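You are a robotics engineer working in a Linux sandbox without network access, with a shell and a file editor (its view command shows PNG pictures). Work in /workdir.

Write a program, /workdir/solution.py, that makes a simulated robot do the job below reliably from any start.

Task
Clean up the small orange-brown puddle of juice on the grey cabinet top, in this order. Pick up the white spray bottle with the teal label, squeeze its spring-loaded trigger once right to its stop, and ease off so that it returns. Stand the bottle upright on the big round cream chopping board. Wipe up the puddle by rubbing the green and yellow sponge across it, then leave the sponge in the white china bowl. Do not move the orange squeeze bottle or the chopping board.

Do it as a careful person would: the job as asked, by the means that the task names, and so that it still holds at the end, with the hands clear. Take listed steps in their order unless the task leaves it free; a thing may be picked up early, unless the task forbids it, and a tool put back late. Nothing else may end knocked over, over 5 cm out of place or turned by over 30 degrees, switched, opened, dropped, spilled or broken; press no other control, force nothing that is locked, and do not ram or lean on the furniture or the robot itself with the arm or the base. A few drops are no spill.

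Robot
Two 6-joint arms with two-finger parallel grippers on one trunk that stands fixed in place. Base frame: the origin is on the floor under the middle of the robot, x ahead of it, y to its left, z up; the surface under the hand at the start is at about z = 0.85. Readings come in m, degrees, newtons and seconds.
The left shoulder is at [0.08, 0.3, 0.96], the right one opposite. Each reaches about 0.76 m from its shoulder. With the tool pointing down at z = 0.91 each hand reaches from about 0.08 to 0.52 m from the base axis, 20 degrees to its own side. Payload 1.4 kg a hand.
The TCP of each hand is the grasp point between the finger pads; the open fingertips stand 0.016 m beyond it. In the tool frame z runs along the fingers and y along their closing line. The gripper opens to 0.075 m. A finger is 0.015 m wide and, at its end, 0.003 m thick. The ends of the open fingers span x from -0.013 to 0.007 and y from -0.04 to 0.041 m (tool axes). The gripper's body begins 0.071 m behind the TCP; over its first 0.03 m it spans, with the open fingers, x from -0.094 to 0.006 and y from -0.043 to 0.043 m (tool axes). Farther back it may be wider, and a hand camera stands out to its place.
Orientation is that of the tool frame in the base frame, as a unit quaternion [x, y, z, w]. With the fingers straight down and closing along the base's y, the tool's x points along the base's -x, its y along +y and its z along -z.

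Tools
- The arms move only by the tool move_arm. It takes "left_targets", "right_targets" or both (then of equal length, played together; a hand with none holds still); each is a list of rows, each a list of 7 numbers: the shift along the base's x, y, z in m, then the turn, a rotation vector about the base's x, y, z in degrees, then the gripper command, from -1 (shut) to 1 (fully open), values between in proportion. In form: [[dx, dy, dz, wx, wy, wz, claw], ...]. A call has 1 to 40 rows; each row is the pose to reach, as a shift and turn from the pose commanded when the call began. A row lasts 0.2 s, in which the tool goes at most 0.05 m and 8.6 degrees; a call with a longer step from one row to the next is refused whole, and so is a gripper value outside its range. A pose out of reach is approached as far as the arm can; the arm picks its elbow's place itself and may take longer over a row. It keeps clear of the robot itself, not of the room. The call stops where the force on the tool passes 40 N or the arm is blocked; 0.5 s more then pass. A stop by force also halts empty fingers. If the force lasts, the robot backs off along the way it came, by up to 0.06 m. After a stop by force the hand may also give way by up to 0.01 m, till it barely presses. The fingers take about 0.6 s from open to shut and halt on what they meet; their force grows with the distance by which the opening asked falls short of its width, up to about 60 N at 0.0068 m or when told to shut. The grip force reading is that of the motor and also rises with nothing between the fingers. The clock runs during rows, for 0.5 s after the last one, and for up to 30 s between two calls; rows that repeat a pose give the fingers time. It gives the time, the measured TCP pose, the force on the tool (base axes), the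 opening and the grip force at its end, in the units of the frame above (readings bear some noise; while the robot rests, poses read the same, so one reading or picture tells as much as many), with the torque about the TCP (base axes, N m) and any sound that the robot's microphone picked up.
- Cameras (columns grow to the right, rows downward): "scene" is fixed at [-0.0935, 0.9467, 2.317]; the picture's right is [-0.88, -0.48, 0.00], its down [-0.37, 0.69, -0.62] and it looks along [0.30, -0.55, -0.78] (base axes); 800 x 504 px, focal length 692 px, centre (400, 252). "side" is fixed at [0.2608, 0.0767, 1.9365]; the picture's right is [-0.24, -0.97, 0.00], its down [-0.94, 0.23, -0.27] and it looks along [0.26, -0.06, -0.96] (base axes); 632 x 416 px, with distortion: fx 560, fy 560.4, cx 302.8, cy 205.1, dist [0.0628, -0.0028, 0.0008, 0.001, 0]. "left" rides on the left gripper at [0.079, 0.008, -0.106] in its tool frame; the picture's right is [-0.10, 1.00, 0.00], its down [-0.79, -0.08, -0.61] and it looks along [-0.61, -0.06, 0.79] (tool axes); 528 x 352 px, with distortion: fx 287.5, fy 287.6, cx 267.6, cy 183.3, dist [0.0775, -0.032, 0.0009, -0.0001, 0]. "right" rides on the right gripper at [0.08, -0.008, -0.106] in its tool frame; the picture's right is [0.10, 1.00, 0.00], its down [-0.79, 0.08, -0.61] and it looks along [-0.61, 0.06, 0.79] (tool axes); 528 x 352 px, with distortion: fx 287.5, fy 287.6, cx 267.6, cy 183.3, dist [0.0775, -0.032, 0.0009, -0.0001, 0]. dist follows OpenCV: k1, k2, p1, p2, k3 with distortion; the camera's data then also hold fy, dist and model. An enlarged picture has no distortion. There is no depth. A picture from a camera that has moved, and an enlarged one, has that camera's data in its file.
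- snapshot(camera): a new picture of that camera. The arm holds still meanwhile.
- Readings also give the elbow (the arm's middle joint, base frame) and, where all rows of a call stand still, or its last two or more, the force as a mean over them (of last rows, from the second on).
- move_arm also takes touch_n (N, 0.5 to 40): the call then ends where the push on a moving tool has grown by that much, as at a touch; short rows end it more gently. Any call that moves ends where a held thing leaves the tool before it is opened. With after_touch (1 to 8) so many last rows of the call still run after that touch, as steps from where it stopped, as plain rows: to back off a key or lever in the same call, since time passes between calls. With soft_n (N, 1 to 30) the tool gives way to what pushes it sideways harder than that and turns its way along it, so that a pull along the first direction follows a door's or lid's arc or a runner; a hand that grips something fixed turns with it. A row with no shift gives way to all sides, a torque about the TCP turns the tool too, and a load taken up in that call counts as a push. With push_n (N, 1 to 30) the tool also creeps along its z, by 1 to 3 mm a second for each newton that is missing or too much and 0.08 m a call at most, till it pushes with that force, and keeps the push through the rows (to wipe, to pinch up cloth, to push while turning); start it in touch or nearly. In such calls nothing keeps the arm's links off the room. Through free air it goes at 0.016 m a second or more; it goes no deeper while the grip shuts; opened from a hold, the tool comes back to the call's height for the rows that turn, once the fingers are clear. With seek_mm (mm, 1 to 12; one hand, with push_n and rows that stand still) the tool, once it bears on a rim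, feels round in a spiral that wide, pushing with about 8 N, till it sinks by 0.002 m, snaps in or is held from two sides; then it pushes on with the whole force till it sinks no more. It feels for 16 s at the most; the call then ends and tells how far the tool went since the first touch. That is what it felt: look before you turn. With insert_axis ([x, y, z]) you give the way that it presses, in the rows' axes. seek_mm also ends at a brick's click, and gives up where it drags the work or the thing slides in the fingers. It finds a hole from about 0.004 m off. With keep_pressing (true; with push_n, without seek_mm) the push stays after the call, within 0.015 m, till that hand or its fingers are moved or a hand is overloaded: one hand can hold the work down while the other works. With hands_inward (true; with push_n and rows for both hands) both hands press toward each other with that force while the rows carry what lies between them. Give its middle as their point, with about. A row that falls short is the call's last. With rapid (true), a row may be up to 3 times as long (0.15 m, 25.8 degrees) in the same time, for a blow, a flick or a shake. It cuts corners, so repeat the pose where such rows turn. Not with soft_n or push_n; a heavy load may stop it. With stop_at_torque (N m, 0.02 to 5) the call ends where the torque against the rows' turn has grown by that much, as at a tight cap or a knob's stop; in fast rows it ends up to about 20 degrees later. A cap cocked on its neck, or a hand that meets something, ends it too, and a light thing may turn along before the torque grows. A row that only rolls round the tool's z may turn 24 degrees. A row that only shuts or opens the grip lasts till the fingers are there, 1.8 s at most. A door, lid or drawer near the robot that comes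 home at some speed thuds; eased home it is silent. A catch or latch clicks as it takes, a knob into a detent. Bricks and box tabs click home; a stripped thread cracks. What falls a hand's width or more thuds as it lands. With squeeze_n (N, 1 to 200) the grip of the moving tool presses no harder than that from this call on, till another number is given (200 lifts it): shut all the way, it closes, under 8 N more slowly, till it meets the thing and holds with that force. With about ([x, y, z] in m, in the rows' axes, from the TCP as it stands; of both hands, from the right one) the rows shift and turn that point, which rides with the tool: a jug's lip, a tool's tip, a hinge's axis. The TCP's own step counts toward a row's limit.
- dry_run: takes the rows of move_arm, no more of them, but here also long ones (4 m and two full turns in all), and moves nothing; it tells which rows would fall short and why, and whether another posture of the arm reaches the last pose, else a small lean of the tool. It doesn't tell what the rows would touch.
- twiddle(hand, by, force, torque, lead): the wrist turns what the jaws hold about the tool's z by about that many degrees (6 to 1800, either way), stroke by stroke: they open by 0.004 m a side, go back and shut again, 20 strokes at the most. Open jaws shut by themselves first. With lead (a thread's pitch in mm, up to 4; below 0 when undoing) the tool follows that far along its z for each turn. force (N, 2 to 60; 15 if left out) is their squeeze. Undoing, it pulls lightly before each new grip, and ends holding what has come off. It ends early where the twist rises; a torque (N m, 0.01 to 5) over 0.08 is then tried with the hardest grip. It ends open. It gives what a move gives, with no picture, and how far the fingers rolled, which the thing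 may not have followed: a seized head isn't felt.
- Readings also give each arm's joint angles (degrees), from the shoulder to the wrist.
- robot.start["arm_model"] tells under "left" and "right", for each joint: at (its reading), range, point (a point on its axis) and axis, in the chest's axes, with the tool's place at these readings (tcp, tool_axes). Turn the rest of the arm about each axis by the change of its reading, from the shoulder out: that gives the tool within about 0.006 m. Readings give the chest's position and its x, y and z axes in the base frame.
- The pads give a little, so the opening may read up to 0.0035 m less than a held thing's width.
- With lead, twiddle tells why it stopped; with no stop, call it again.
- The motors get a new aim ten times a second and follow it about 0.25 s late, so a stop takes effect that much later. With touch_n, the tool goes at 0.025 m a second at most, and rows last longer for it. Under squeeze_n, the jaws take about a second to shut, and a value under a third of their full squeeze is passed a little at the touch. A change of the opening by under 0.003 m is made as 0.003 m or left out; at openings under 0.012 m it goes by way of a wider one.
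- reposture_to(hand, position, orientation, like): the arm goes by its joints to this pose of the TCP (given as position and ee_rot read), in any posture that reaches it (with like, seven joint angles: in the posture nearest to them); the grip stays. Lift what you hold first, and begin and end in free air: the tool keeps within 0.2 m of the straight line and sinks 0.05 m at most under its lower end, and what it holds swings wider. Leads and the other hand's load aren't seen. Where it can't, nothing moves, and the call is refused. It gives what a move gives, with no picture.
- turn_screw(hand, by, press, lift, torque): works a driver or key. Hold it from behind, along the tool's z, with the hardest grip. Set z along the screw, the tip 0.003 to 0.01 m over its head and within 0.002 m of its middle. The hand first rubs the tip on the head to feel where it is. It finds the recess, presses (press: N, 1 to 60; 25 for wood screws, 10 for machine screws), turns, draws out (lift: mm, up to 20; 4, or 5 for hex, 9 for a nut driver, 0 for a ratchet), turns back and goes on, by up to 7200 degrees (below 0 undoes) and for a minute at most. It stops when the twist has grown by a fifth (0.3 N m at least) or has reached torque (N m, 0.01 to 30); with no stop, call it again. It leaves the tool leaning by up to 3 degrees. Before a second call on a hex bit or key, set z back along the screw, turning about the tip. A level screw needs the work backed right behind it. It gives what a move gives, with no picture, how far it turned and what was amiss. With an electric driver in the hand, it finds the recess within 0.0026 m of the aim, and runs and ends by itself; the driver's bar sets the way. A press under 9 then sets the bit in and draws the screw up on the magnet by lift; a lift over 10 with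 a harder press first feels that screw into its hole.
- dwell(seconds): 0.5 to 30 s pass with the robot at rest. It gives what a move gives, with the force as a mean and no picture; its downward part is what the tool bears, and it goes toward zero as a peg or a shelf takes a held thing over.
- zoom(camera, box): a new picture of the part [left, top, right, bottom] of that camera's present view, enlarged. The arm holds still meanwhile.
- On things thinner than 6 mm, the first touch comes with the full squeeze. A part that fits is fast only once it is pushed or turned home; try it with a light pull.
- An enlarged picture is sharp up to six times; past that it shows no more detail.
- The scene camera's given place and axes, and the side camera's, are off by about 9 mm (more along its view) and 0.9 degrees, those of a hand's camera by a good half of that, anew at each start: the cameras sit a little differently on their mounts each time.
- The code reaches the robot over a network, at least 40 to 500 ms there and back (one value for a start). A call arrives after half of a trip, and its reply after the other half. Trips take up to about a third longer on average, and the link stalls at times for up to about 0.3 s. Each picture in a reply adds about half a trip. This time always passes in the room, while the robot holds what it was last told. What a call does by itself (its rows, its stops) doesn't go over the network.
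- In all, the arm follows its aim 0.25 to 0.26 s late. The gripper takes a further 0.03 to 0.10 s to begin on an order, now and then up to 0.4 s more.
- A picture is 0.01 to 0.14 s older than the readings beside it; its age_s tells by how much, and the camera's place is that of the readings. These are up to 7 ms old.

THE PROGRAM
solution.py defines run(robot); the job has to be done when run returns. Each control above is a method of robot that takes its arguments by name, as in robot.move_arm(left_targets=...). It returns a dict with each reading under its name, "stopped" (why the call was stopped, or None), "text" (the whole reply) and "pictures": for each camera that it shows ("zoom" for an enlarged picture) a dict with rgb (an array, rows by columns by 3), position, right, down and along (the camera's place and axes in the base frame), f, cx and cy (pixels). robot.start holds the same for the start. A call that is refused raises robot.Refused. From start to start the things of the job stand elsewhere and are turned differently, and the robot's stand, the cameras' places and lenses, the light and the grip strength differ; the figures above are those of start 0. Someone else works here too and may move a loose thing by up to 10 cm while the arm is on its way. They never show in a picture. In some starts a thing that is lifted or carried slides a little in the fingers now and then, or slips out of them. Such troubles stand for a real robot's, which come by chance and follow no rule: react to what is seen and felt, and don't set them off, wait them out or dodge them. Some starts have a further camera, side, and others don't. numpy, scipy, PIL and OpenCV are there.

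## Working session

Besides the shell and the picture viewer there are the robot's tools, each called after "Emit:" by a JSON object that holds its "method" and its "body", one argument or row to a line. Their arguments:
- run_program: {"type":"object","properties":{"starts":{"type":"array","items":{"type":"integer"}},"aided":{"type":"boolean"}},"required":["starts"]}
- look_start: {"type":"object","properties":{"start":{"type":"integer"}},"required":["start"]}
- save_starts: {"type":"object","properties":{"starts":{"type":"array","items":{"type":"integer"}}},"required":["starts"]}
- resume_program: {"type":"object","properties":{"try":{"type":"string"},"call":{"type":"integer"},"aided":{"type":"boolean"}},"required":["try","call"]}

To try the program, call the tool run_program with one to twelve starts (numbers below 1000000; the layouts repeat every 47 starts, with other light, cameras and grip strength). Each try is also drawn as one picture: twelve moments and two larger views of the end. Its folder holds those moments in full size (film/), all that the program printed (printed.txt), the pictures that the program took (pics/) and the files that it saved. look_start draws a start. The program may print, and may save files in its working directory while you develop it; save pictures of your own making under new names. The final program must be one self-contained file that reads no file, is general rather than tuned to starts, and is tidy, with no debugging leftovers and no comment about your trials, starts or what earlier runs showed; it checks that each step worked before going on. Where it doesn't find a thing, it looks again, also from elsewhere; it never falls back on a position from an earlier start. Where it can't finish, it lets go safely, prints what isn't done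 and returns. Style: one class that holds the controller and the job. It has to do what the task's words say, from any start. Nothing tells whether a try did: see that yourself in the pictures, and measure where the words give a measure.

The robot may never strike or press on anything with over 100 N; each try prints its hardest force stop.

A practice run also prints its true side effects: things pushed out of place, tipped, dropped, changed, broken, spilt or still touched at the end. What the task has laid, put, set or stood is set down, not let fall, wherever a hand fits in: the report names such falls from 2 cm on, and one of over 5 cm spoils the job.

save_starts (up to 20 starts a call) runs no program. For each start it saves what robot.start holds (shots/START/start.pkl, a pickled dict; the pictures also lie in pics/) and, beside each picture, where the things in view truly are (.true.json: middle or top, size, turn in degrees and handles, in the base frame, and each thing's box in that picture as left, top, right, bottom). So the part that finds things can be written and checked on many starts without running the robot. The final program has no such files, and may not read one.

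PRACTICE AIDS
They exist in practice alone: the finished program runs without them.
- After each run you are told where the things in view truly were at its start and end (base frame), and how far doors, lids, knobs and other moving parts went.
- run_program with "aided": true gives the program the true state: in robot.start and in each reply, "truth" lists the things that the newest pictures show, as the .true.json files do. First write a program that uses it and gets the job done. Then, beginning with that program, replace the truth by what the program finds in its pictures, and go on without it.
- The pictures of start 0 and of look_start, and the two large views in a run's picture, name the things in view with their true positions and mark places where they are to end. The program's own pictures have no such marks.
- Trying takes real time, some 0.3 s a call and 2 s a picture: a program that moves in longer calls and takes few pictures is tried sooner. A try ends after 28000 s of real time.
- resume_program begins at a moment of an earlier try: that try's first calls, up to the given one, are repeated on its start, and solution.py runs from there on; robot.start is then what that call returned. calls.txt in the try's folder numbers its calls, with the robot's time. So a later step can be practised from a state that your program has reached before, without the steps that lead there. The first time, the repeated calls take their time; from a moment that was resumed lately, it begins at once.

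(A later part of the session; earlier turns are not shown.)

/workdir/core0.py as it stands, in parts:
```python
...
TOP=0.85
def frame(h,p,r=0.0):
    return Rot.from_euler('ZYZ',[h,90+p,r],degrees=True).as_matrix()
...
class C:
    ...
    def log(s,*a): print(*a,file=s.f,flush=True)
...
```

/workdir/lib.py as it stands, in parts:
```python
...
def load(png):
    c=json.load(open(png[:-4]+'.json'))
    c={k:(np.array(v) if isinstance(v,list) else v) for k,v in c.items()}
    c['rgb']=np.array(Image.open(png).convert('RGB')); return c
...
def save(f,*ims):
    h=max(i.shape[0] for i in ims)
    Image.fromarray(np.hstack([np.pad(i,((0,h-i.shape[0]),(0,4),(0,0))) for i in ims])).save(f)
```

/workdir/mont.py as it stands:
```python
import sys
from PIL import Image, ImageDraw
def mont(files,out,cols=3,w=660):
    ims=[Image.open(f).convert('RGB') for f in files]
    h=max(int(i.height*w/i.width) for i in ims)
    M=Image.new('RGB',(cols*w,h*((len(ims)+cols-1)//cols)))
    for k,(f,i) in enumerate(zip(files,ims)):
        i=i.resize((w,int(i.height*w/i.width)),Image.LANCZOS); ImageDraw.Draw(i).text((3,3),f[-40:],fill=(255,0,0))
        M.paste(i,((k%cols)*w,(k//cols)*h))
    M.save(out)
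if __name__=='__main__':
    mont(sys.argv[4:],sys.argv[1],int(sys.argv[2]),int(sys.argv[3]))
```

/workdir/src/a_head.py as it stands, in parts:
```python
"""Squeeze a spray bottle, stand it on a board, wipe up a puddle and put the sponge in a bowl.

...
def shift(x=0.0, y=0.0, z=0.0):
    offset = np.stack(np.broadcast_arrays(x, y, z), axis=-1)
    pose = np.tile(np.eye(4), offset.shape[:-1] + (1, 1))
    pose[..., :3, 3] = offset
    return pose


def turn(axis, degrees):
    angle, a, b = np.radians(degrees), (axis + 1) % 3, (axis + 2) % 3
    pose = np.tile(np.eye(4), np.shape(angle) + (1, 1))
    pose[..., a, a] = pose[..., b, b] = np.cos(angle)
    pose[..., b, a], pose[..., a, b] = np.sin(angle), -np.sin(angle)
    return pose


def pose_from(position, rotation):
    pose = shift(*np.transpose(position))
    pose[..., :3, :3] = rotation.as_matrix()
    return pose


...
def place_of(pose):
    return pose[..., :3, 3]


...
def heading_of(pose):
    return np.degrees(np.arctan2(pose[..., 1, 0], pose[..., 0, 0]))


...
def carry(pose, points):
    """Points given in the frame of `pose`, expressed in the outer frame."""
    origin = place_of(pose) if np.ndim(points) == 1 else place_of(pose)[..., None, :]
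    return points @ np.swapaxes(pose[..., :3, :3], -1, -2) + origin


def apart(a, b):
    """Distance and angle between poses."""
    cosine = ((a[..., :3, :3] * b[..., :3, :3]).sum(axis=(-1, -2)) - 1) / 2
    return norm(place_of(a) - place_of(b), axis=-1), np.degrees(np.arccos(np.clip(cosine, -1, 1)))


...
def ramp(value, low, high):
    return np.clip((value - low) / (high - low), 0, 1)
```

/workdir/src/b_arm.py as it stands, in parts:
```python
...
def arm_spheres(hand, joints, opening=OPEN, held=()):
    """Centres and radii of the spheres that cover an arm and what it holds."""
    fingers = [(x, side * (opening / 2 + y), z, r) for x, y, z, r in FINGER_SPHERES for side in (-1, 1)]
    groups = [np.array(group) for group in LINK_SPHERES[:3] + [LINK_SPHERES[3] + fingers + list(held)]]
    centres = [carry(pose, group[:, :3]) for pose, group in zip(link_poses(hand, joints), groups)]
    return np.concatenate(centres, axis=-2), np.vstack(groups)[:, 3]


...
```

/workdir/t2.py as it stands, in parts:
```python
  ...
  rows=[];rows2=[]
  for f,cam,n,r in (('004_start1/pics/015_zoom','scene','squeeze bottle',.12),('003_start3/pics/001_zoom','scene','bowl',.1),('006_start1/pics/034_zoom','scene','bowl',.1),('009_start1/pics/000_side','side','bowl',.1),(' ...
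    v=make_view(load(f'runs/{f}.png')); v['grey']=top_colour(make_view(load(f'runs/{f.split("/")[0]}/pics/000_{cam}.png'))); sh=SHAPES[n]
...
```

```bash
cd /workdir && cat > src/c_vision.py <<'E'
# ---------------------------------------------------------------- shapes of the things

def circle(radius, count):
    angle = np.linspace(0, 2 * np.pi, count, endpoint=False)
    return radius * np.column_stack([np.cos(angle), np.sin(angle)])


def lathe(*rings, sides=24, power=1.0):
    """Vertices of a convex solid from rings (z, half length[, half width])."""
    unit = np.sign(circle(1, sides)) * np.abs(circle(1, sides)) ** power
    return np.vstack([np.column_stack([unit * (r[1], r[-1]), np.full(sides, r[0])]) for r in rings])


def slab(profile, half_width):
    """Vertices of a convex solid from its outline (x, z)."""
    return np.array([(x, y, z) for x, z in profile for y in (-half_width, half_width)])


def pad(half_length, half_width, half_height, corner):
    """Vertices of a box with rounded upright edges."""
    post = lathe((-half_height, corner), (half_height, corner), sides=12)
    return np.vstack([post + (a * (half_length - corner), b * (half_width - corner), 0)
                      for a, b in product((-1, 1), repeat=2)])


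def finger(side, opening, length, margin=0.0):
    """Vertices of the end of one wedge-shaped finger in the tool frame."""
    return np.array([(x, side * (opening / 2 + y), 0.016 + margin - back) for back in (0.0, length)
                     for x in (0.006 + margin, -0.006 - back - margin)
                     for y in (-margin, 0.003 + 0.24 * back + margin)])


# Each shape lists convex parts with their colours, the colour whose outline is fitted, the point
# by which it is placed in a picture, the size of a pixel and the headings for a search, the poses
# in which it rests on a surface and spheres (x, y, z, radius) that cover it.
BOTTLE, SPONGE, SAUCE, BOWL, BOARD = "spray bottle", "sponge", "squeeze bottle", "bowl", "board"
SHAPES = {
    BOARD: dict(
        colour="cream", anchor=np.array([0, 0, BOARD_HEIGHT]), grain=0.005, headings=[0], rests=[shift()],
        spheres=[],
        parts=[("cream", lathe((0.010, BOARD_RADIUS), (BOARD_HEIGHT, BOARD_RADIUS), sides=48))]),
    BOTTLE: dict(
        colour="teal", anchor=np.array([0, 0, 0.22]), grain=0.002, headings=range(0, 360, 15), rests=[shift()],
        spheres=[(x, 0, z, 0.031) for x in (-0.023, 0.023) for z in (0.03, 0.07, 0.11)]
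        + [(0, 0, 0.155, 0.028), (0, 0, 0.2, 0.018), (0.04, 0, 0.218, 0.012)]
        + [(x, 0, 0.254, 0.016) for x in (-0.022, 0.0, 0.022, 0.043)],
        parts=[("", lathe((0.0, 0.052, 0.029), (0.112, 0.052, 0.029), power=0.7)),
               ("white", lathe((0.112, 0.052, 0.029), (0.135, 0.044, 0.025), (0.185, 0.014, 0.0135))),
               ("white", lathe((0.185, 0.013), (0.212, 0.013))),
               ("teal", lathe((0.212, 0.016), (0.229, 0.016))),
               ("teal", lathe((0.229, 0.0105), (0.241, 0.0105))),
               ("white", slab([(-0.018, 0.240), (0.011, 0.241), (0.011, 0.268), (-0.020, 0.267)], 0.012)),
               ("white", slab([(0.011, 0.241), (0.042, 0.251), (0.042, 0.268), (0.011, 0.268)], 0.012)),
               ("white", slab([(-0.018, 0.240), (-0.020, 0.267), (-0.029, 0.262), (-0.038, 0.235),
                               (-0.034, 0.231)], 0.012)),
               ("teal", slab([(0.043, 0.252), (0.056, 0.252), (0.056, 0.266), (0.043, 0.266)], 0.008)),
               ("teal", slab([(0.031, 0.247), (0.039, 0.250), (0.0445, 0.224), (0.037, 0.224)], 0.0065)),
               ("teal", slab([(0.037, 0.224), (0.0445, 0.224), (0.042, 0.204), (0.037, 0.204)], 0.0065))]),
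    SAUCE: dict(
        colour="orange", anchor=np.array([0, 0, 0.09]), grain=0.003, headings=[0], rests=[shift()],
        spheres=[(0, 0, z, 0.029) for z in np.linspace(0.028, 0.153, 6)] + [(0, 0, 0.2, 0.012)],
        parts=[("orange", lathe((0.003, 0.026), (0.150, 0.026), (0.176, 0.022))),
               ("orange", lathe((0.176, 0.008), (0.211, 0.003)))]),
    SPONGE: dict(
        colour="sponge", anchor=np.zeros(3), grain=0.003, headings=range(0, 180, 15), rests=[shift(z=0.016)],
        spheres=[(x, y, 0, 0.018) for x in (-0.031, 0, 0.031) for y in (-0.015, 0.015)],
        parts=[("sponge", pad(0.046, 0.031, 0.015, 0.007))]),
    BOWL: dict(
        colour="pale", anchor=np.array([0, 0, BOWL_HEIGHT]), grain=0.004, headings=[0], rests=[shift()],
        spheres=[(x, y, 0.044, 0.013) for x, y in circle(0.07, 20)]
        + [(x, y, 0.012, 0.018) for x, y in circle(0.04, 6)],
        parts=[("pale", lathe((0.051, BOWL_RADIUS), (BOWL_HEIGHT, BOWL_RADIUS), sides=32))]),
}
FINGERTIPS = dict(colour="dark", anchor=np.array([0, 0, 0.01]), grain=0.0015,
                  parts=[("dark", finger(side, OPEN, 0.038)) for side in (-1, 1)])


def spheres_of(name, pose):
    spheres = np.reshape(SHAPES[name]["spheres"], (-1, 4))
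    return np.column_stack([carry(pose, spheres[:, :3]), spheres[:, 3]])


# ---------------------------------------------------------------- pictures

def make_view(picture, correction):
    """A picture without lens distortion, with its pinhole camera moved by the pose `correction`."""
    rgb, f = np.ascontiguousarray(picture["rgb"]), float(picture["f"])
    centre = np.array([picture["cx"], picture["cy"]]) - 0.5
    if picture.get("dist") is not None:
        lens = np.array([[f, 0, centre[0]], [0, picture.get("fy", f), centre[1]], [0, 0, 1]])
        square = np.array([[f, 0, centre[0]], [0, f, centre[1]], [0, 0, 1]])
        rgb = cv2.undistort(rgb, lens, np.asarray(picture["dist"], float), None, square)
    axes = np.array([picture["right"], picture["down"], picture["along"]], float) @ correction[:3, :3].T
    return dict(rgb=rgb, f=f, centre=centre, place=carry(correction, np.array(picture["position"], float)),
                axes=axes, grey=np.full(3, 140.0), screens=np.zeros((0, 4)), covers=[], maps={})


def depth(view, points):
    return (points - view["place"]) @ view["axes"][2]


def project(view, points):
    local = (points - view["place"]) @ view["axes"].T
    return view["centre"] + view["f"] * local[..., :2] / np.maximum(local[..., 2:], 0.01)


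def sight(view, pixels):
    """Directions through pixels, scaled to unit depth."""
    return (pixels - view["centre"]) / view["f"] @ view["axes"][:2] + view["axes"][2]


def on_level(view, pixels, height):
    rays = sight(view, pixels)
    return view["place"] + rays * (height - view["place"][2]) / np.minimum(rays[..., 2:], -1e-3)


def in_picture(view, pixels, border=0):
    return np.all((pixels >= border) & (pixels <= np.array(view["rgb"].shape[1::-1]) - 1 - border), axis=-1)


def sample(image, pixels, order=1):
    return map_coordinates(image, [pixels[..., 1], pixels[..., 0]], order=order, mode="nearest")


def surface_grid(xs, ys, step):
    x, y = np.meshgrid(np.arange(*xs, step), np.arange(*ys, step), indexing="ij")
    return np.stack([x, y, np.full_like(x, TOP)], axis=-1)


def top_colour(view):
    """The colour in which this camera sees the grey top: the commonest dull colour there."""
    pixels = project(view, surface_grid((0.52, 0.74), (-0.30, 0.05), 0.004)).reshape(-1, 2)
    pixels = pixels[in_picture(view, pixels)].astype(int)
    colours = cv2.blur(view["rgb"], (3, 3))[pixels[:, 1], pixels[:, 0]].astype(float)
    colours = colours[(np.ptp(colours, axis=1) < 0.3 * colours.max(axis=1)) & (colours.mean(axis=1) > 70)]
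    if len(colours) < 1000:
        return view["grey"]
    level = np.log(colours.mean(axis=1))
    near = np.abs(level - np.percentile(level, np.arange(20, 66, 3))[:, None]) < 0.07
    return colours[near[near.sum(axis=1).argmax()]].mean(axis=0)


def colour_map(view, colour):
    """How well each pixel matches a named colour, from 0 to 1."""
    if colour not in view["maps"]:
        balanced = cv2.GaussianBlur((view["rgb"] / view["grey"]).astype(np.float32), (0, 0), 0.7)
        hue, saturation, value = cv2.split(cv2.cvtColor(balanced, cv2.COLOR_RGB2HSV))
        vivid = saturation * value / (value + 0.06)
        warmth = (balanced[..., 0] - balanced[..., 2]) / (value + 0.06)

        def hues(a, b, c, d):
            return ramp(hue, a, b) * ramp(hue, d, c)

        view["maps"][colour] = {
            "teal": lambda: hues(150, 163, 200, 212) * ramp(vivid, 0.16, 0.44),
            "white": lambda: ramp(value, 0.55, 0.9) * ramp(vivid, 0.3, 0.18),
            "sponge": lambda: np.maximum(hues(34, 40, 100, 110) * ramp(vivid, 0.2, 0.45),
                                         hues(70, 90, 158, 170) * ramp(vivid, 0.1, 0.32)),
            "orange": lambda: hues(8, 14, 36, 42) * ramp(vivid, 0.5, 0.7),
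            "juice": lambda: hues(8, 16, 38, 44) * ramp(vivid, 0.06, 0.36) * ramp(value, 0.4, 0.6),
            "grey": lambda: ramp(value, 0.4, 0.6) * ramp(value, 1.5, 1.25) * ramp(vivid, 0.16, 0.08),
            "pale": lambda: ramp(value, 0.75, 1.45) * ramp(vivid, 0.3, 0.15),
            "cream": lambda: ramp(value, 0.85, 1.45) * ramp(warmth, -0.02, 0.08),
            "dark": lambda: ramp(value, 1.6, 0.2),
        }[colour]().astype(np.float32)
    return view["maps"][colour]


def fill_hull(image, pixels, value):
    corners = np.round(np.clip(pixels, -4000, 4000) * 8).astype(np.int32)
    cv2.fillConvexPoly(image, cv2.convexHull(corners), int(value), shift=3)


def hidden_map(view, distance):
    """Pixels in which things at this depth are covered by the robot or by other things."""
    hidden = np.zeros(view["rgb"].shape[:2], np.uint8)
    centres, radii = view["screens"][:, :3], view["screens"][:, 3]
    for pixel, z, radius in zip(project(view, centres), depth(view, centres), radii):
        if 3 * radius < z < distance and np.abs(pixel).max() < 1e4:
            cv2.circle(hidden, (int(pixel[0]), int(pixel[1])), int(view["f"] * radius / z), 1, -1)
    for solid in view["covers"]:
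        fill_hull(hidden, project(view, solid), 1)
    return hidden


def paint(view, parts, pose, size, corner=0.0, scale=1.0):
    """Picture that holds the number (from 1) of the foremost part in each pixel."""
    image = np.zeros(size, np.uint8)
    solids = [carry(pose, points) for _, points in parts]
    for index in np.argsort([-norm(solid.mean(axis=0) - view["place"]) for solid in solids]):
        fill_hull(image, (project(view, solids[index]) - corner) * scale, index + 1)
    return image


def slide(view, shape, poses, reach):
    """Slide the shape, drawn in each pose, over the picture; gives (score, pose, anchor pixel).

    All poses share the place of the anchor. The score is 1 for a perfect match.
    """
    anchor = carry(poses[0], shape["anchor"])
    middle, distance = project(view, anchor), depth(view, anchor)
    if distance < 0.05:
        return []
    colours = np.array([""] + [colour for colour, _ in shape["parts"]])
    extent = max(norm(points - shape["anchor"], axis=1).max()
                 for colour, points in shape["parts"] if colour == shape["colour"])
    half, play = int(1.25 * extent / shape["grain"]) + 5, int(reach / shape["grain"])
    scale = distance / view["f"] / shape["grain"]
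    steps = np.arange(-half - play, half + play + 1) / scale
    pixels = middle + np.stack(np.meshgrid(steps, steps), axis=-1)
    seen = in_picture(view, pixels).astype(np.float32)
    main = sample(colour_map(view, shape["colour"]), pixels) * seen
    if main.sum() < 20:
        return []
    seen *= 1 - sample(hidden_map(view, distance), pixels, 0)
    white = sample(colour_map(view, "white"), pixels)

    def mean_under(image, mask):
        mask = mask.astype(np.float32)
        known = cv2.matchTemplate(seen, mask, cv2.TM_CCORR)
        return cv2.matchTemplate(image * seen, mask, cv2.TM_CCORR) / (0.9 * known + 0.1 * mask.sum() + 1)

    found = []
    for pose in poses:
        drawn = paint(view, shape["parts"], pose, (2 * half + 1,) * 2, middle - half / scale, scale)
        inside = (colours == shape["colour"])[drawn].astype(np.uint8)
        around = cv2.dilate(inside, np.ones((9, 9), np.uint8)) - inside
        score = mean_under(main, inside) + mean_under(1 - main, around) - 1
        if "white" in colours:
            score -= 0.5 * mean_under(1 - white, (colours == "white")[drawn])
        row, column = np.unravel_index(score.argmax(), score.shape)
        found.append((float(score[row, column]), pose, middle + (np.array([column, row]) - play) / scale))
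    return found


def outline(view, shape, pose):
    """Points (in the shape's frame) on the visible border of its colour, and their normals in the picture."""
    points, normals, owners = [], [], []
    spacing = max(1.5, 0.6 * shape["grain"] * view["f"] / depth(view, carry(pose, shape["anchor"])))
    for index, (colour, vertices) in enumerate(shape["parts"]):
        if colour != shape["colour"]:
            continue
        pixels = project(view, carry(pose, vertices))
        hull = cv2.convexHull(pixels.astype(np.float32), returnPoints=False)[:, 0]
        following = np.roll(hull, -1)
        edges = pixels[following] - pixels[hull]
        lengths = norm(edges, axis=1) + 1e-9
        ends = np.cumsum(lengths)
        along = np.arange(spacing / 2, ends[-1], spacing)
        edge = np.searchsorted(ends, along)
        share = ((ends[edge] - along) / lengths[edge])[:, None]
        points.append(share * vertices[hull[edge]] + (1 - share) * vertices[following[edge]])
        normals.append(edges[edge][:, ::-1] * (1, -1) / lengths[edge, None])
        owners.append(np.full(len(edge), index + 1))
    points, normals, owners = np.vstack(points), np.vstack(normals), np.concatenate(owners)
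    pixels = project(view, carry(pose, points))
    drawn = paint(view, shape["parts"], pose, view["rgb"].shape[:2])
    same = np.array([False] + [colour == shape["colour"] for colour, _ in shape["parts"]])
    keep = (in_picture(view, pixels, 3) & (sample(drawn, pixels - 1.5 * normals, 0) == owners)
            & ~same[sample(drawn, pixels + 2.5 * normals, 0)])
    return points[keep], normals[keep]


def edge_offsets(image, pixels, normals, reach, unit):
    """How far along each normal the image drops most steeply, and how clear that edge is."""
    offsets = np.linspace(-1, 1, 33) * (reach + 0.5) * unit
    profile = sample(image, pixels[:, None] + offsets[:, None] * normals[:, None])
    span = max(1, round(0.4 * unit / (offsets[1] - offsets[0])))
    offsets = offsets[span:-span]
    drop = np.maximum(profile[:, :-2 * span] - profile[:, 2 * span:], 0)
    peak = (drop * (1 - 0.4 * np.abs(offsets) / offsets[-1])).argmax(axis=1)
    mass = drop ** 2 * (np.abs(np.arange(len(offsets)) - peak[:, None]) <= 2 * span)
    return mass @ offsets / (mass.sum(axis=1) + 1e-9), ramp(drop.max(axis=1), 0.06, 0.3)


def fit_outline(view, shape, pose, spread):
    """Pull the shape's outline onto the colour edges; gives the share that fits and the pose.

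    `spread` tells how far the pose may be off: along x, y, z, then about them.
    """
    image, anchor = colour_map(view, shape["colour"]), shape["anchor"]
    spread = np.r_[spread[:3], np.radians(spread[3:])]
    hidden = hidden_map(view, depth(view, carry(pose, anchor)))
    total, agreed = np.zeros(6), 0.0
    for reach in (4, 3, 2, 1.5, 1, 1, 0.75):
        middle = carry(pose, anchor)
        if depth(view, middle) < 0.05:
            return 0.0, pose
        unit = max(2.0, shape["grain"] * view["f"] / depth(view, middle))
        points, normals = outline(view, shape, pose)
        points = carry(pose, points)
        pixels = project(view, points)
        free = sample(hidden, pixels, 0) == 0
        points, normals, pixels = points[free], normals[free], pixels[free]
        if len(points) < 12:
            return 0.0, pose
        miss, strength = edge_offsets(image, pixels, normals, reach, unit)
        weight = strength / (1 + (miss / (0.4 * reach * unit)) ** 2) ** 2 / (0.6 * unit) ** 2
        moves = list(np.eye(3)) + [np.cross(axis, points - middle) for axis in np.eye(3)]
        slope = np.column_stack([((project(view, points + 1e-5 * move) - pixels) * normals).sum(axis=1) / 1e-5
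                                 for move in moves])
        change = np.linalg.solve(slope.T * weight @ slope + np.diag(spread ** -2.0),
                                 slope.T @ (weight * miss) - total / spread ** 2)
        total += change
        pose = pose_from(middle + change[:3], Rotation.from_rotvec(change[3:])) @ shift(*-middle) @ pose
        agreed = float(np.mean((strength > 0.3) & (np.abs(miss) < 0.5 * unit)))
    return agreed, pose


def best_fit(view, shape, guesses, spread):
    """(score, pose) of the guess that matches the picture best once its outline is fitted."""
    best = 0.0, None
    for guess in guesses:
        agreed, pose = fit_outline(view, shape, guess, spread)
        for score, _, _ in slide(view, shape, [pose], 0.0):
            if (score + agreed) / 2 > best[0]:
                best = (score + agreed) / 2, pose
    return best


def search(view, shape, level, near=None):
    """Best (score, pose) of a thing that rests at this height, anywhere or near a point."""
    spots = surface_grid(*AREA, 0.14).reshape(-1, 3) + (0.07, 0.01, 0) if near is None else [near]
    matches = []
    for rest, spot in product(shape["rests"], spots):
        offset = carry(rest, shape["anchor"])
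        anchor = np.r_[spot[:2], level + offset[2]]
        poses = shift(*anchor) @ turn(Z, np.array(shape["headings"])) @ shift(*-offset) @ rest
        for score, pose, pixel in slide(view, shape, poses, 0.1 if near is None else 0.03):
            place = on_level(view, pixel, anchor[2])
            if all(low < value < high for value, (low, high) in zip(place, AREA)):
                matches.append((score, shift(*place - anchor) @ pose))
    guesses = []
    for _, guess in sorted(matches, key=lambda match: -match[0])[:40]:
        if not any(np.all(np.less(apart(guess, other), (0.02, 25))) for other in guesses):
            guesses.append(guess)
    return best_fit(view, shape, guesses[:5], [0.02, 0.02, 1e-5, 0.01, 0.01, 20])


def track(view, shape, pose, reach):
    """Best (score, pose) of a thing that is close to the camera and within `reach` of a pose."""
    anchor, guesses = carry(pose, shape["anchor"]), []
    ray = (anchor - view["place"]) / norm(anchor - view["place"])
    for step in np.array([0.0, -0.6, 0.6]) * reach:
        for _, _, pixel in slide(view, shape, [shift(*step * ray) @ pose], reach):
            place = view["place"] + sight(view, pixel) * depth(view, anchor + step * ray)
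            guesses.append(shift(*place - anchor) @ pose)
    return best_fit(view, shape, guesses, [0.02, 0.02, 0.02, 2, 2, 4])


def juice_on_top(view, grid):
    """Strength of the juice colour at points of the top, and which of them are in sight."""
    pixels = project(view, grid)
    seen = in_picture(view, pixels) & (sample(hidden_map(view, np.inf), pixels, 0) == 0)
    return sample(colour_map(view, "juice"), pixels) * seen, seen


def find_puddle(view, board):
    """Best (score, points) of a roundish patch of juice with the grey top around it."""
    grid = surface_grid(*AREA, 0.003)
    juice, seen = juice_on_top(view, grid)
    seen &= norm(grid - place_of(board), axis=-1) > BOARD_RADIUS + 0.005
    grey = sample(colour_map(view, "grey"), project(view, grid)) * seen
    wet = cv2.morphologyEx(((juice > 0.4) & seen).astype(np.uint8), cv2.MORPH_CLOSE, np.ones((3, 3), np.uint8))
    count, labels, stats, _ = cv2.connectedComponentsWithStats(wet)
    best = 0.0, None
    for label in range(1, count):
        if not 60 < stats[label, cv2.CC_STAT_AREA] < 1500:
            continue
        patch = (labels == label).astype(np.uint8)
        ring = cv2.dilate(patch, np.ones((11, 11), np.uint8)) > cv2.dilate(patch, np.ones((5, 5), np.uint8))
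        narrow, wide = np.sqrt(np.abs(np.linalg.eigvalsh(np.cov(grid[patch > 0][:, :2].T))))
        score = grey[ring].mean() * ramp(narrow / wide, 0.1, 0.5) * ramp(patch.sum(), 0, 150)
        if score > best[0]:
            best = float(score), grid[patch > 0]
    return best


E
cat > tv.py <<'E'
import sys,pickle,json,glob,time
exec(''.join(open(f'src/{n}.py').read() for n in ('a_head','b_arm','c_vision')))
np.set_printoptions(suppress=True,linewidth=200,precision=3)
from PIL import Image
NM={BOTTLE:'spray bottle',SPONGE:'sponge',SAUCE:'chilli squeeze bottle',BOWL:'china bowl',BOARD:'chopping board'}
def truth(s):
    th={}
    for f in glob.glob(f'shots/{s}/pics/*.true.json'):
        for t in json.load(open(f))['things']: th[t['name']]=t
    return th
def tpose(n,t):
    c=np.array(t['centre']); yaw=0
    if n==BOTTLE: return shift(*c)@turn(Z,t['yaw']+180)@shift(-.003,0,-.135)
    if n==SPONGE:
        if 'corners' in t:
            k=np.array(t['corners'])[:,:2]; e=max([k[1]-k[0],k[2]-k[1]],key=norm); yaw=np.degrees(np.arctan2(e[1],e[0]))
        else: yaw=t['yaw']
        return shift(*c)@turn(Z,yaw)
    return shift(*c[:2],TOP)
def draw(im,v,sh,pose,col=(255,0,255)):
    p,_=outline(v,sh,pose)
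    for u in project(v,carry(pose,p)): im[int(round(u[1])),int(round(u[0]))]=col
def joints(d,h):
    j=np.array(d[h+'_joint angles']); k=1 if h=='right' else -1
    return np.array([k*j[0],j[1],j[3],j[4],k*(j[5]-90),k*j[6]])
if __name__=='__main__':
  cam=sys.argv[1]
  for s in map(int,sys.argv[2:]):
    d=pickle.load(open(f'shots/{s}/start.pkl','rb')); th=truth(s)
    v=make_view(d['pictures'][cam],shift()); v['grey']=top_colour(v); im=v['rgb'].copy(); line=f"{s:2d} {v['grey'].astype(int)}"; t0=time.time()
    arms=[np.column_stack(arm_spheres(h,joints(d,h))) for h in HANDS]; found={}
    for n,sh in SHAPES.items():
        v['screens']=np.vstack(arms+[spheres_of(k,p) for k,p in found.items()])
        sc,pose=search(v,sh,TOP)
        if pose is None: line+=' | none'; continue
        if sc>.35 or n==BOARD: found[n]=pose
        T=tpose(n,th[NM[n]]); e=(place_of(pose)-place_of(T))[:2]*1000; m=180 if n==SPONGE else 360
        line+=f" | {sc:.2f} {e[0]:4.0f} {e[1]:4.0f}"+(f" {(heading_of(pose)-heading_of(T)+m/2)%m-m/2:3.0f}" if len(sh['headings'])>1 else '')
        draw(im,v,sh,pose)
    v['screens']=np.vstack(arms+[spheres_of(k,p) for k,p in found.items()])
    sc,pts=find_puddle(v,found[BOARD]); line+=f" | P {sc:.2f} "+(f"{pts.mean(0)[:2]-th['cabinet drawer']['centre'][:2]} {len(pts)}" if sc else '')
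    hm=hidden_map(v,9); im[cv2.Canny(hm*255,50,100)>0]=(0,255,0)
    print(line,f'{time.time()-t0:.1f}s',flush=True); Image.fromarray(im).save(f'v/det_{cam}_{s}.png')
E
python tv.py scene $(seq 0 29)
```

```text
 0 [187 183 174] | 0.41   10   12 | 0.64   11   16   4 | 0.71   12   11 | 0.91   10   17   3 | 0.25   40  587 | P 0.83 [-0.027 -0.298] 385 5.5s
 1 [150 147 149] | 0.71   13  -25 | 0.75   15   -7  -2 | 0.76   18  -22 | 0.83   17  -18   0 | 0.81   20  -13 | P 0.83 [-0.021 -0.332] 392 6.1s
 2 [153 157 163] | 0.86   -9   -5 | 0.82   -3   -4   1 | 0.75   -5  -19 | 0.94   -6  -10  -0 | 0.70   -1   -6 | P 0.84 [-0.045 -0.323] 392 5.7s
 3 [183 178 173] | 0.41  -15    8 | 0.72  -22   31   2 | 0.13  -37  173 | 0.59  -22   30  -4 | 0.77  -28   40 | P 0.56 [-0.054 -0.292] 309 6.4s
 4 [134 130 134] | 0.77    1  -18 | 0.80   -1  -18   8 | 0.75   -1  -30 | 0.85   -1  -23   1 | 0.86    2  -25 | P 0.41 [-0.027 -0.357] 103 5.9s
 5 [164 155 146] | 0.87    8   -8 | 0.61    9  -11  -7 | 0.79    2  -16 | 0.67    5  -13   2 | 0.82    5  -14 | P 0.15 [-0.07  -0.606] 152 6.1s
 6 [159 154 149] | 0.75  -31   20 | 0.67  -28   22  -1 | 0.74  -33   21 | 0.93  -33   24   1 | 0.72  -36   25 | P 0.82 [-0.07  -0.292] 381 5.7s
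 7 [162 149 144] | 0.61  -20    6 | 0.49  -15   16  13 | 0.71  -15   11 | 0.87  -14   17  -3 | 0.72  -16   18 | P 0.85 [-0.051 -0.303] 368 5.8s
 8 [187 181 176] | 0.70   -1   -7 | 0.66    4   -7   5 | 0.65    9  -22 | 0.90    8  -17   1 | 0.55    6  -15 | P 0.81 [-0.033 -0.329] 399 5.4s
 9 [170 160 154] | 0.64  -18   -9 | 0.61  -19   -4  -5 | 0.69  -19  -14 | 0.84  -19   -6   3 | 0.77  -25   -5 | P 0.82 [-0.059 -0.32 ] 389 6.3s
10 [171 168 170] | 0.76   17   -3 | 0.61   16    3  -2 | 0.54   16    0 | 0.84   18    2  -1 | 0.87   17    3 | P 0.71 [-0.021 -0.314] 401 5.4s
11 [155 147 141] | 0.93   -4  -12 | 0.64   -3  -15  -4 | 0.61  -10  -23 | 0.89   -6  -17  -1 | 0.60   -9  -17 | P 0.83 [-0.044 -0.329] 383 6.2s
12 [174 162 154] | 0.68    5   -5 | 0.68    8   -8   8 | 0.63   10  -17 | 0.92    9  -11   1 | 0.58    9   -8 | P 0.88 [-0.03  -0.324] 387 5.9s
13 [173 167 164] | 0.78    2   -4 | 0.65    8   -1  -4 | 0.73    6  -10 | 0.86    8   -5  -2 | 0.74    8   -2 | P 0.86 [-0.031 -0.319] 377 6.1s
14 [146 146 149] | 0.69  -13   -7 | 0.51  -11   -6   3 | 0.64   -9  -22 | 0.83  -15   -9  -1 | 0.81  -14   -9 | P 0.83 [-0.049 -0.323] 394 5.6s
15 [156 160 162] | 0.77    6   16 | 0.69    6   14   2 | 0.75    6    9 | 0.91    8   15   1 | 0.68    7   17 | P 0.83 [-0.032 -0.3  ] 398 5.5s
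16 [170 158 155] | 0.77   -3   -1 | 0.54   -4   -4  -3 | 0.66  -12   -6 | 0.71   -7    0  -2 | 0.77   -7   -4 | P 0.87 [-0.045 -0.316] 374 6.3s
17 [178 178 189] | 0.52    7   17 | 0.72    3   28  -4 | 0.28    6   29 | 0.69    9   28  -2 | 0.80    7   33 | P 0.85 [-0.029 -0.288] 375 4.2s
18 [145 143 144] | 0.64  -20   21 | 0.72  -17   25   2 | 0.79  -12   24 | 0.91  -12   25  -1 | 0.84  -16   31 | P 0.81 [-0.05  -0.292] 383 5.6s
19 [146 139 138] | 0.86   17   16 | 0.75   12    7   3 | 0.69   10   12 | 0.92   10   14  -3 | 0.62    8   14 | P 0.83 [-0.025 -0.3  ] 396 5.9s
20 [161 158 160] | 0.69  -19   20 | 0.76  -19   21  -3 | 0.66  -15   23 | 0.84  -18   25  -1 | 0.82  -22   31 | P 0.83 [-0.055 -0.292] 367 5.7s
21 [157 145 133] | 0.43  -28   -8 | 0.70  -30    7   7 | 0.73  -33   -2 | 0.86  -33    2   3 | 0.67  -34    7 | P 0.58 [-0.067 -0.32 ] 318 5.9s
22 [142 143 147] | 0.70    1   -4 | 0.75    3    3  -0 | 0.74    4  -14 | 0.78    4   -5   2 | 0.82    5    0 | P 0.67 [-0.033 -0.319] 360 6.1s
23 [156 157 160] | 0.84    6  -28 | 0.86    4  -25  -0 | 0.68    5  -39 | 0.87    5  -27  -4 | 0.71    3  -31 | P 0.82 [-0.032 -0.343] 387 5.6s
24 [168 166 165] | 0.45  -19   10 | 0.72  -22   37  -1 | 0.78  -23   34 | 0.85  -16   35  -1 | 0.78  -27   38 | P 0.82 [-0.055 -0.286] 351 5.4s
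25 [149 144 143] | 0.78    2  -10 | 0.67    3  -14  -4 | 0.68    1  -21 | 0.87    2  -17  -1 | 0.78    0  -17 | P 0.00  4.8s
26 [135 139 147] | 0.82   -4  -19 | 0.75    1  -25  -9 | 0.70   -3  -45 | 0.78   -6  -35  -8 | 0.63   -2  -39 | P 0.74 [-0.043 -0.345] 420 5.7s
27 [172 159 144] | 0.64   -6   -4 | 0.73   -7   -6   1 | 0.76   -7  -14 | 0.88   -5   -7   1 | 0.72   -8   -6 | P 0.83 [-0.044 -0.32 ] 393 5.0s
28 [171 168 162] | 0.56   -2   13 | 0.80    3   22   1 | 0.65   13    9 | 0.85   12   14  -1 | 0.80    8   21 | P 0.59 [-0.021 -0.315] 188 5.5s
29 [178 173 174] | 0.68   13   11 | 0.63   10    4   3 | 0.52   12    1 | 0.74   10   11  -3 | 0.65   15    9 | P 0.83 [-0.027 -0.305] 392 5.2s
```

```bash
cd /workdir && python mont.py v/a.png 2 900 v/det_scene_3.png v/det_scene_24.png v/det_scene_22.png v/det_scene_5.png
```

```text
(no output)
```

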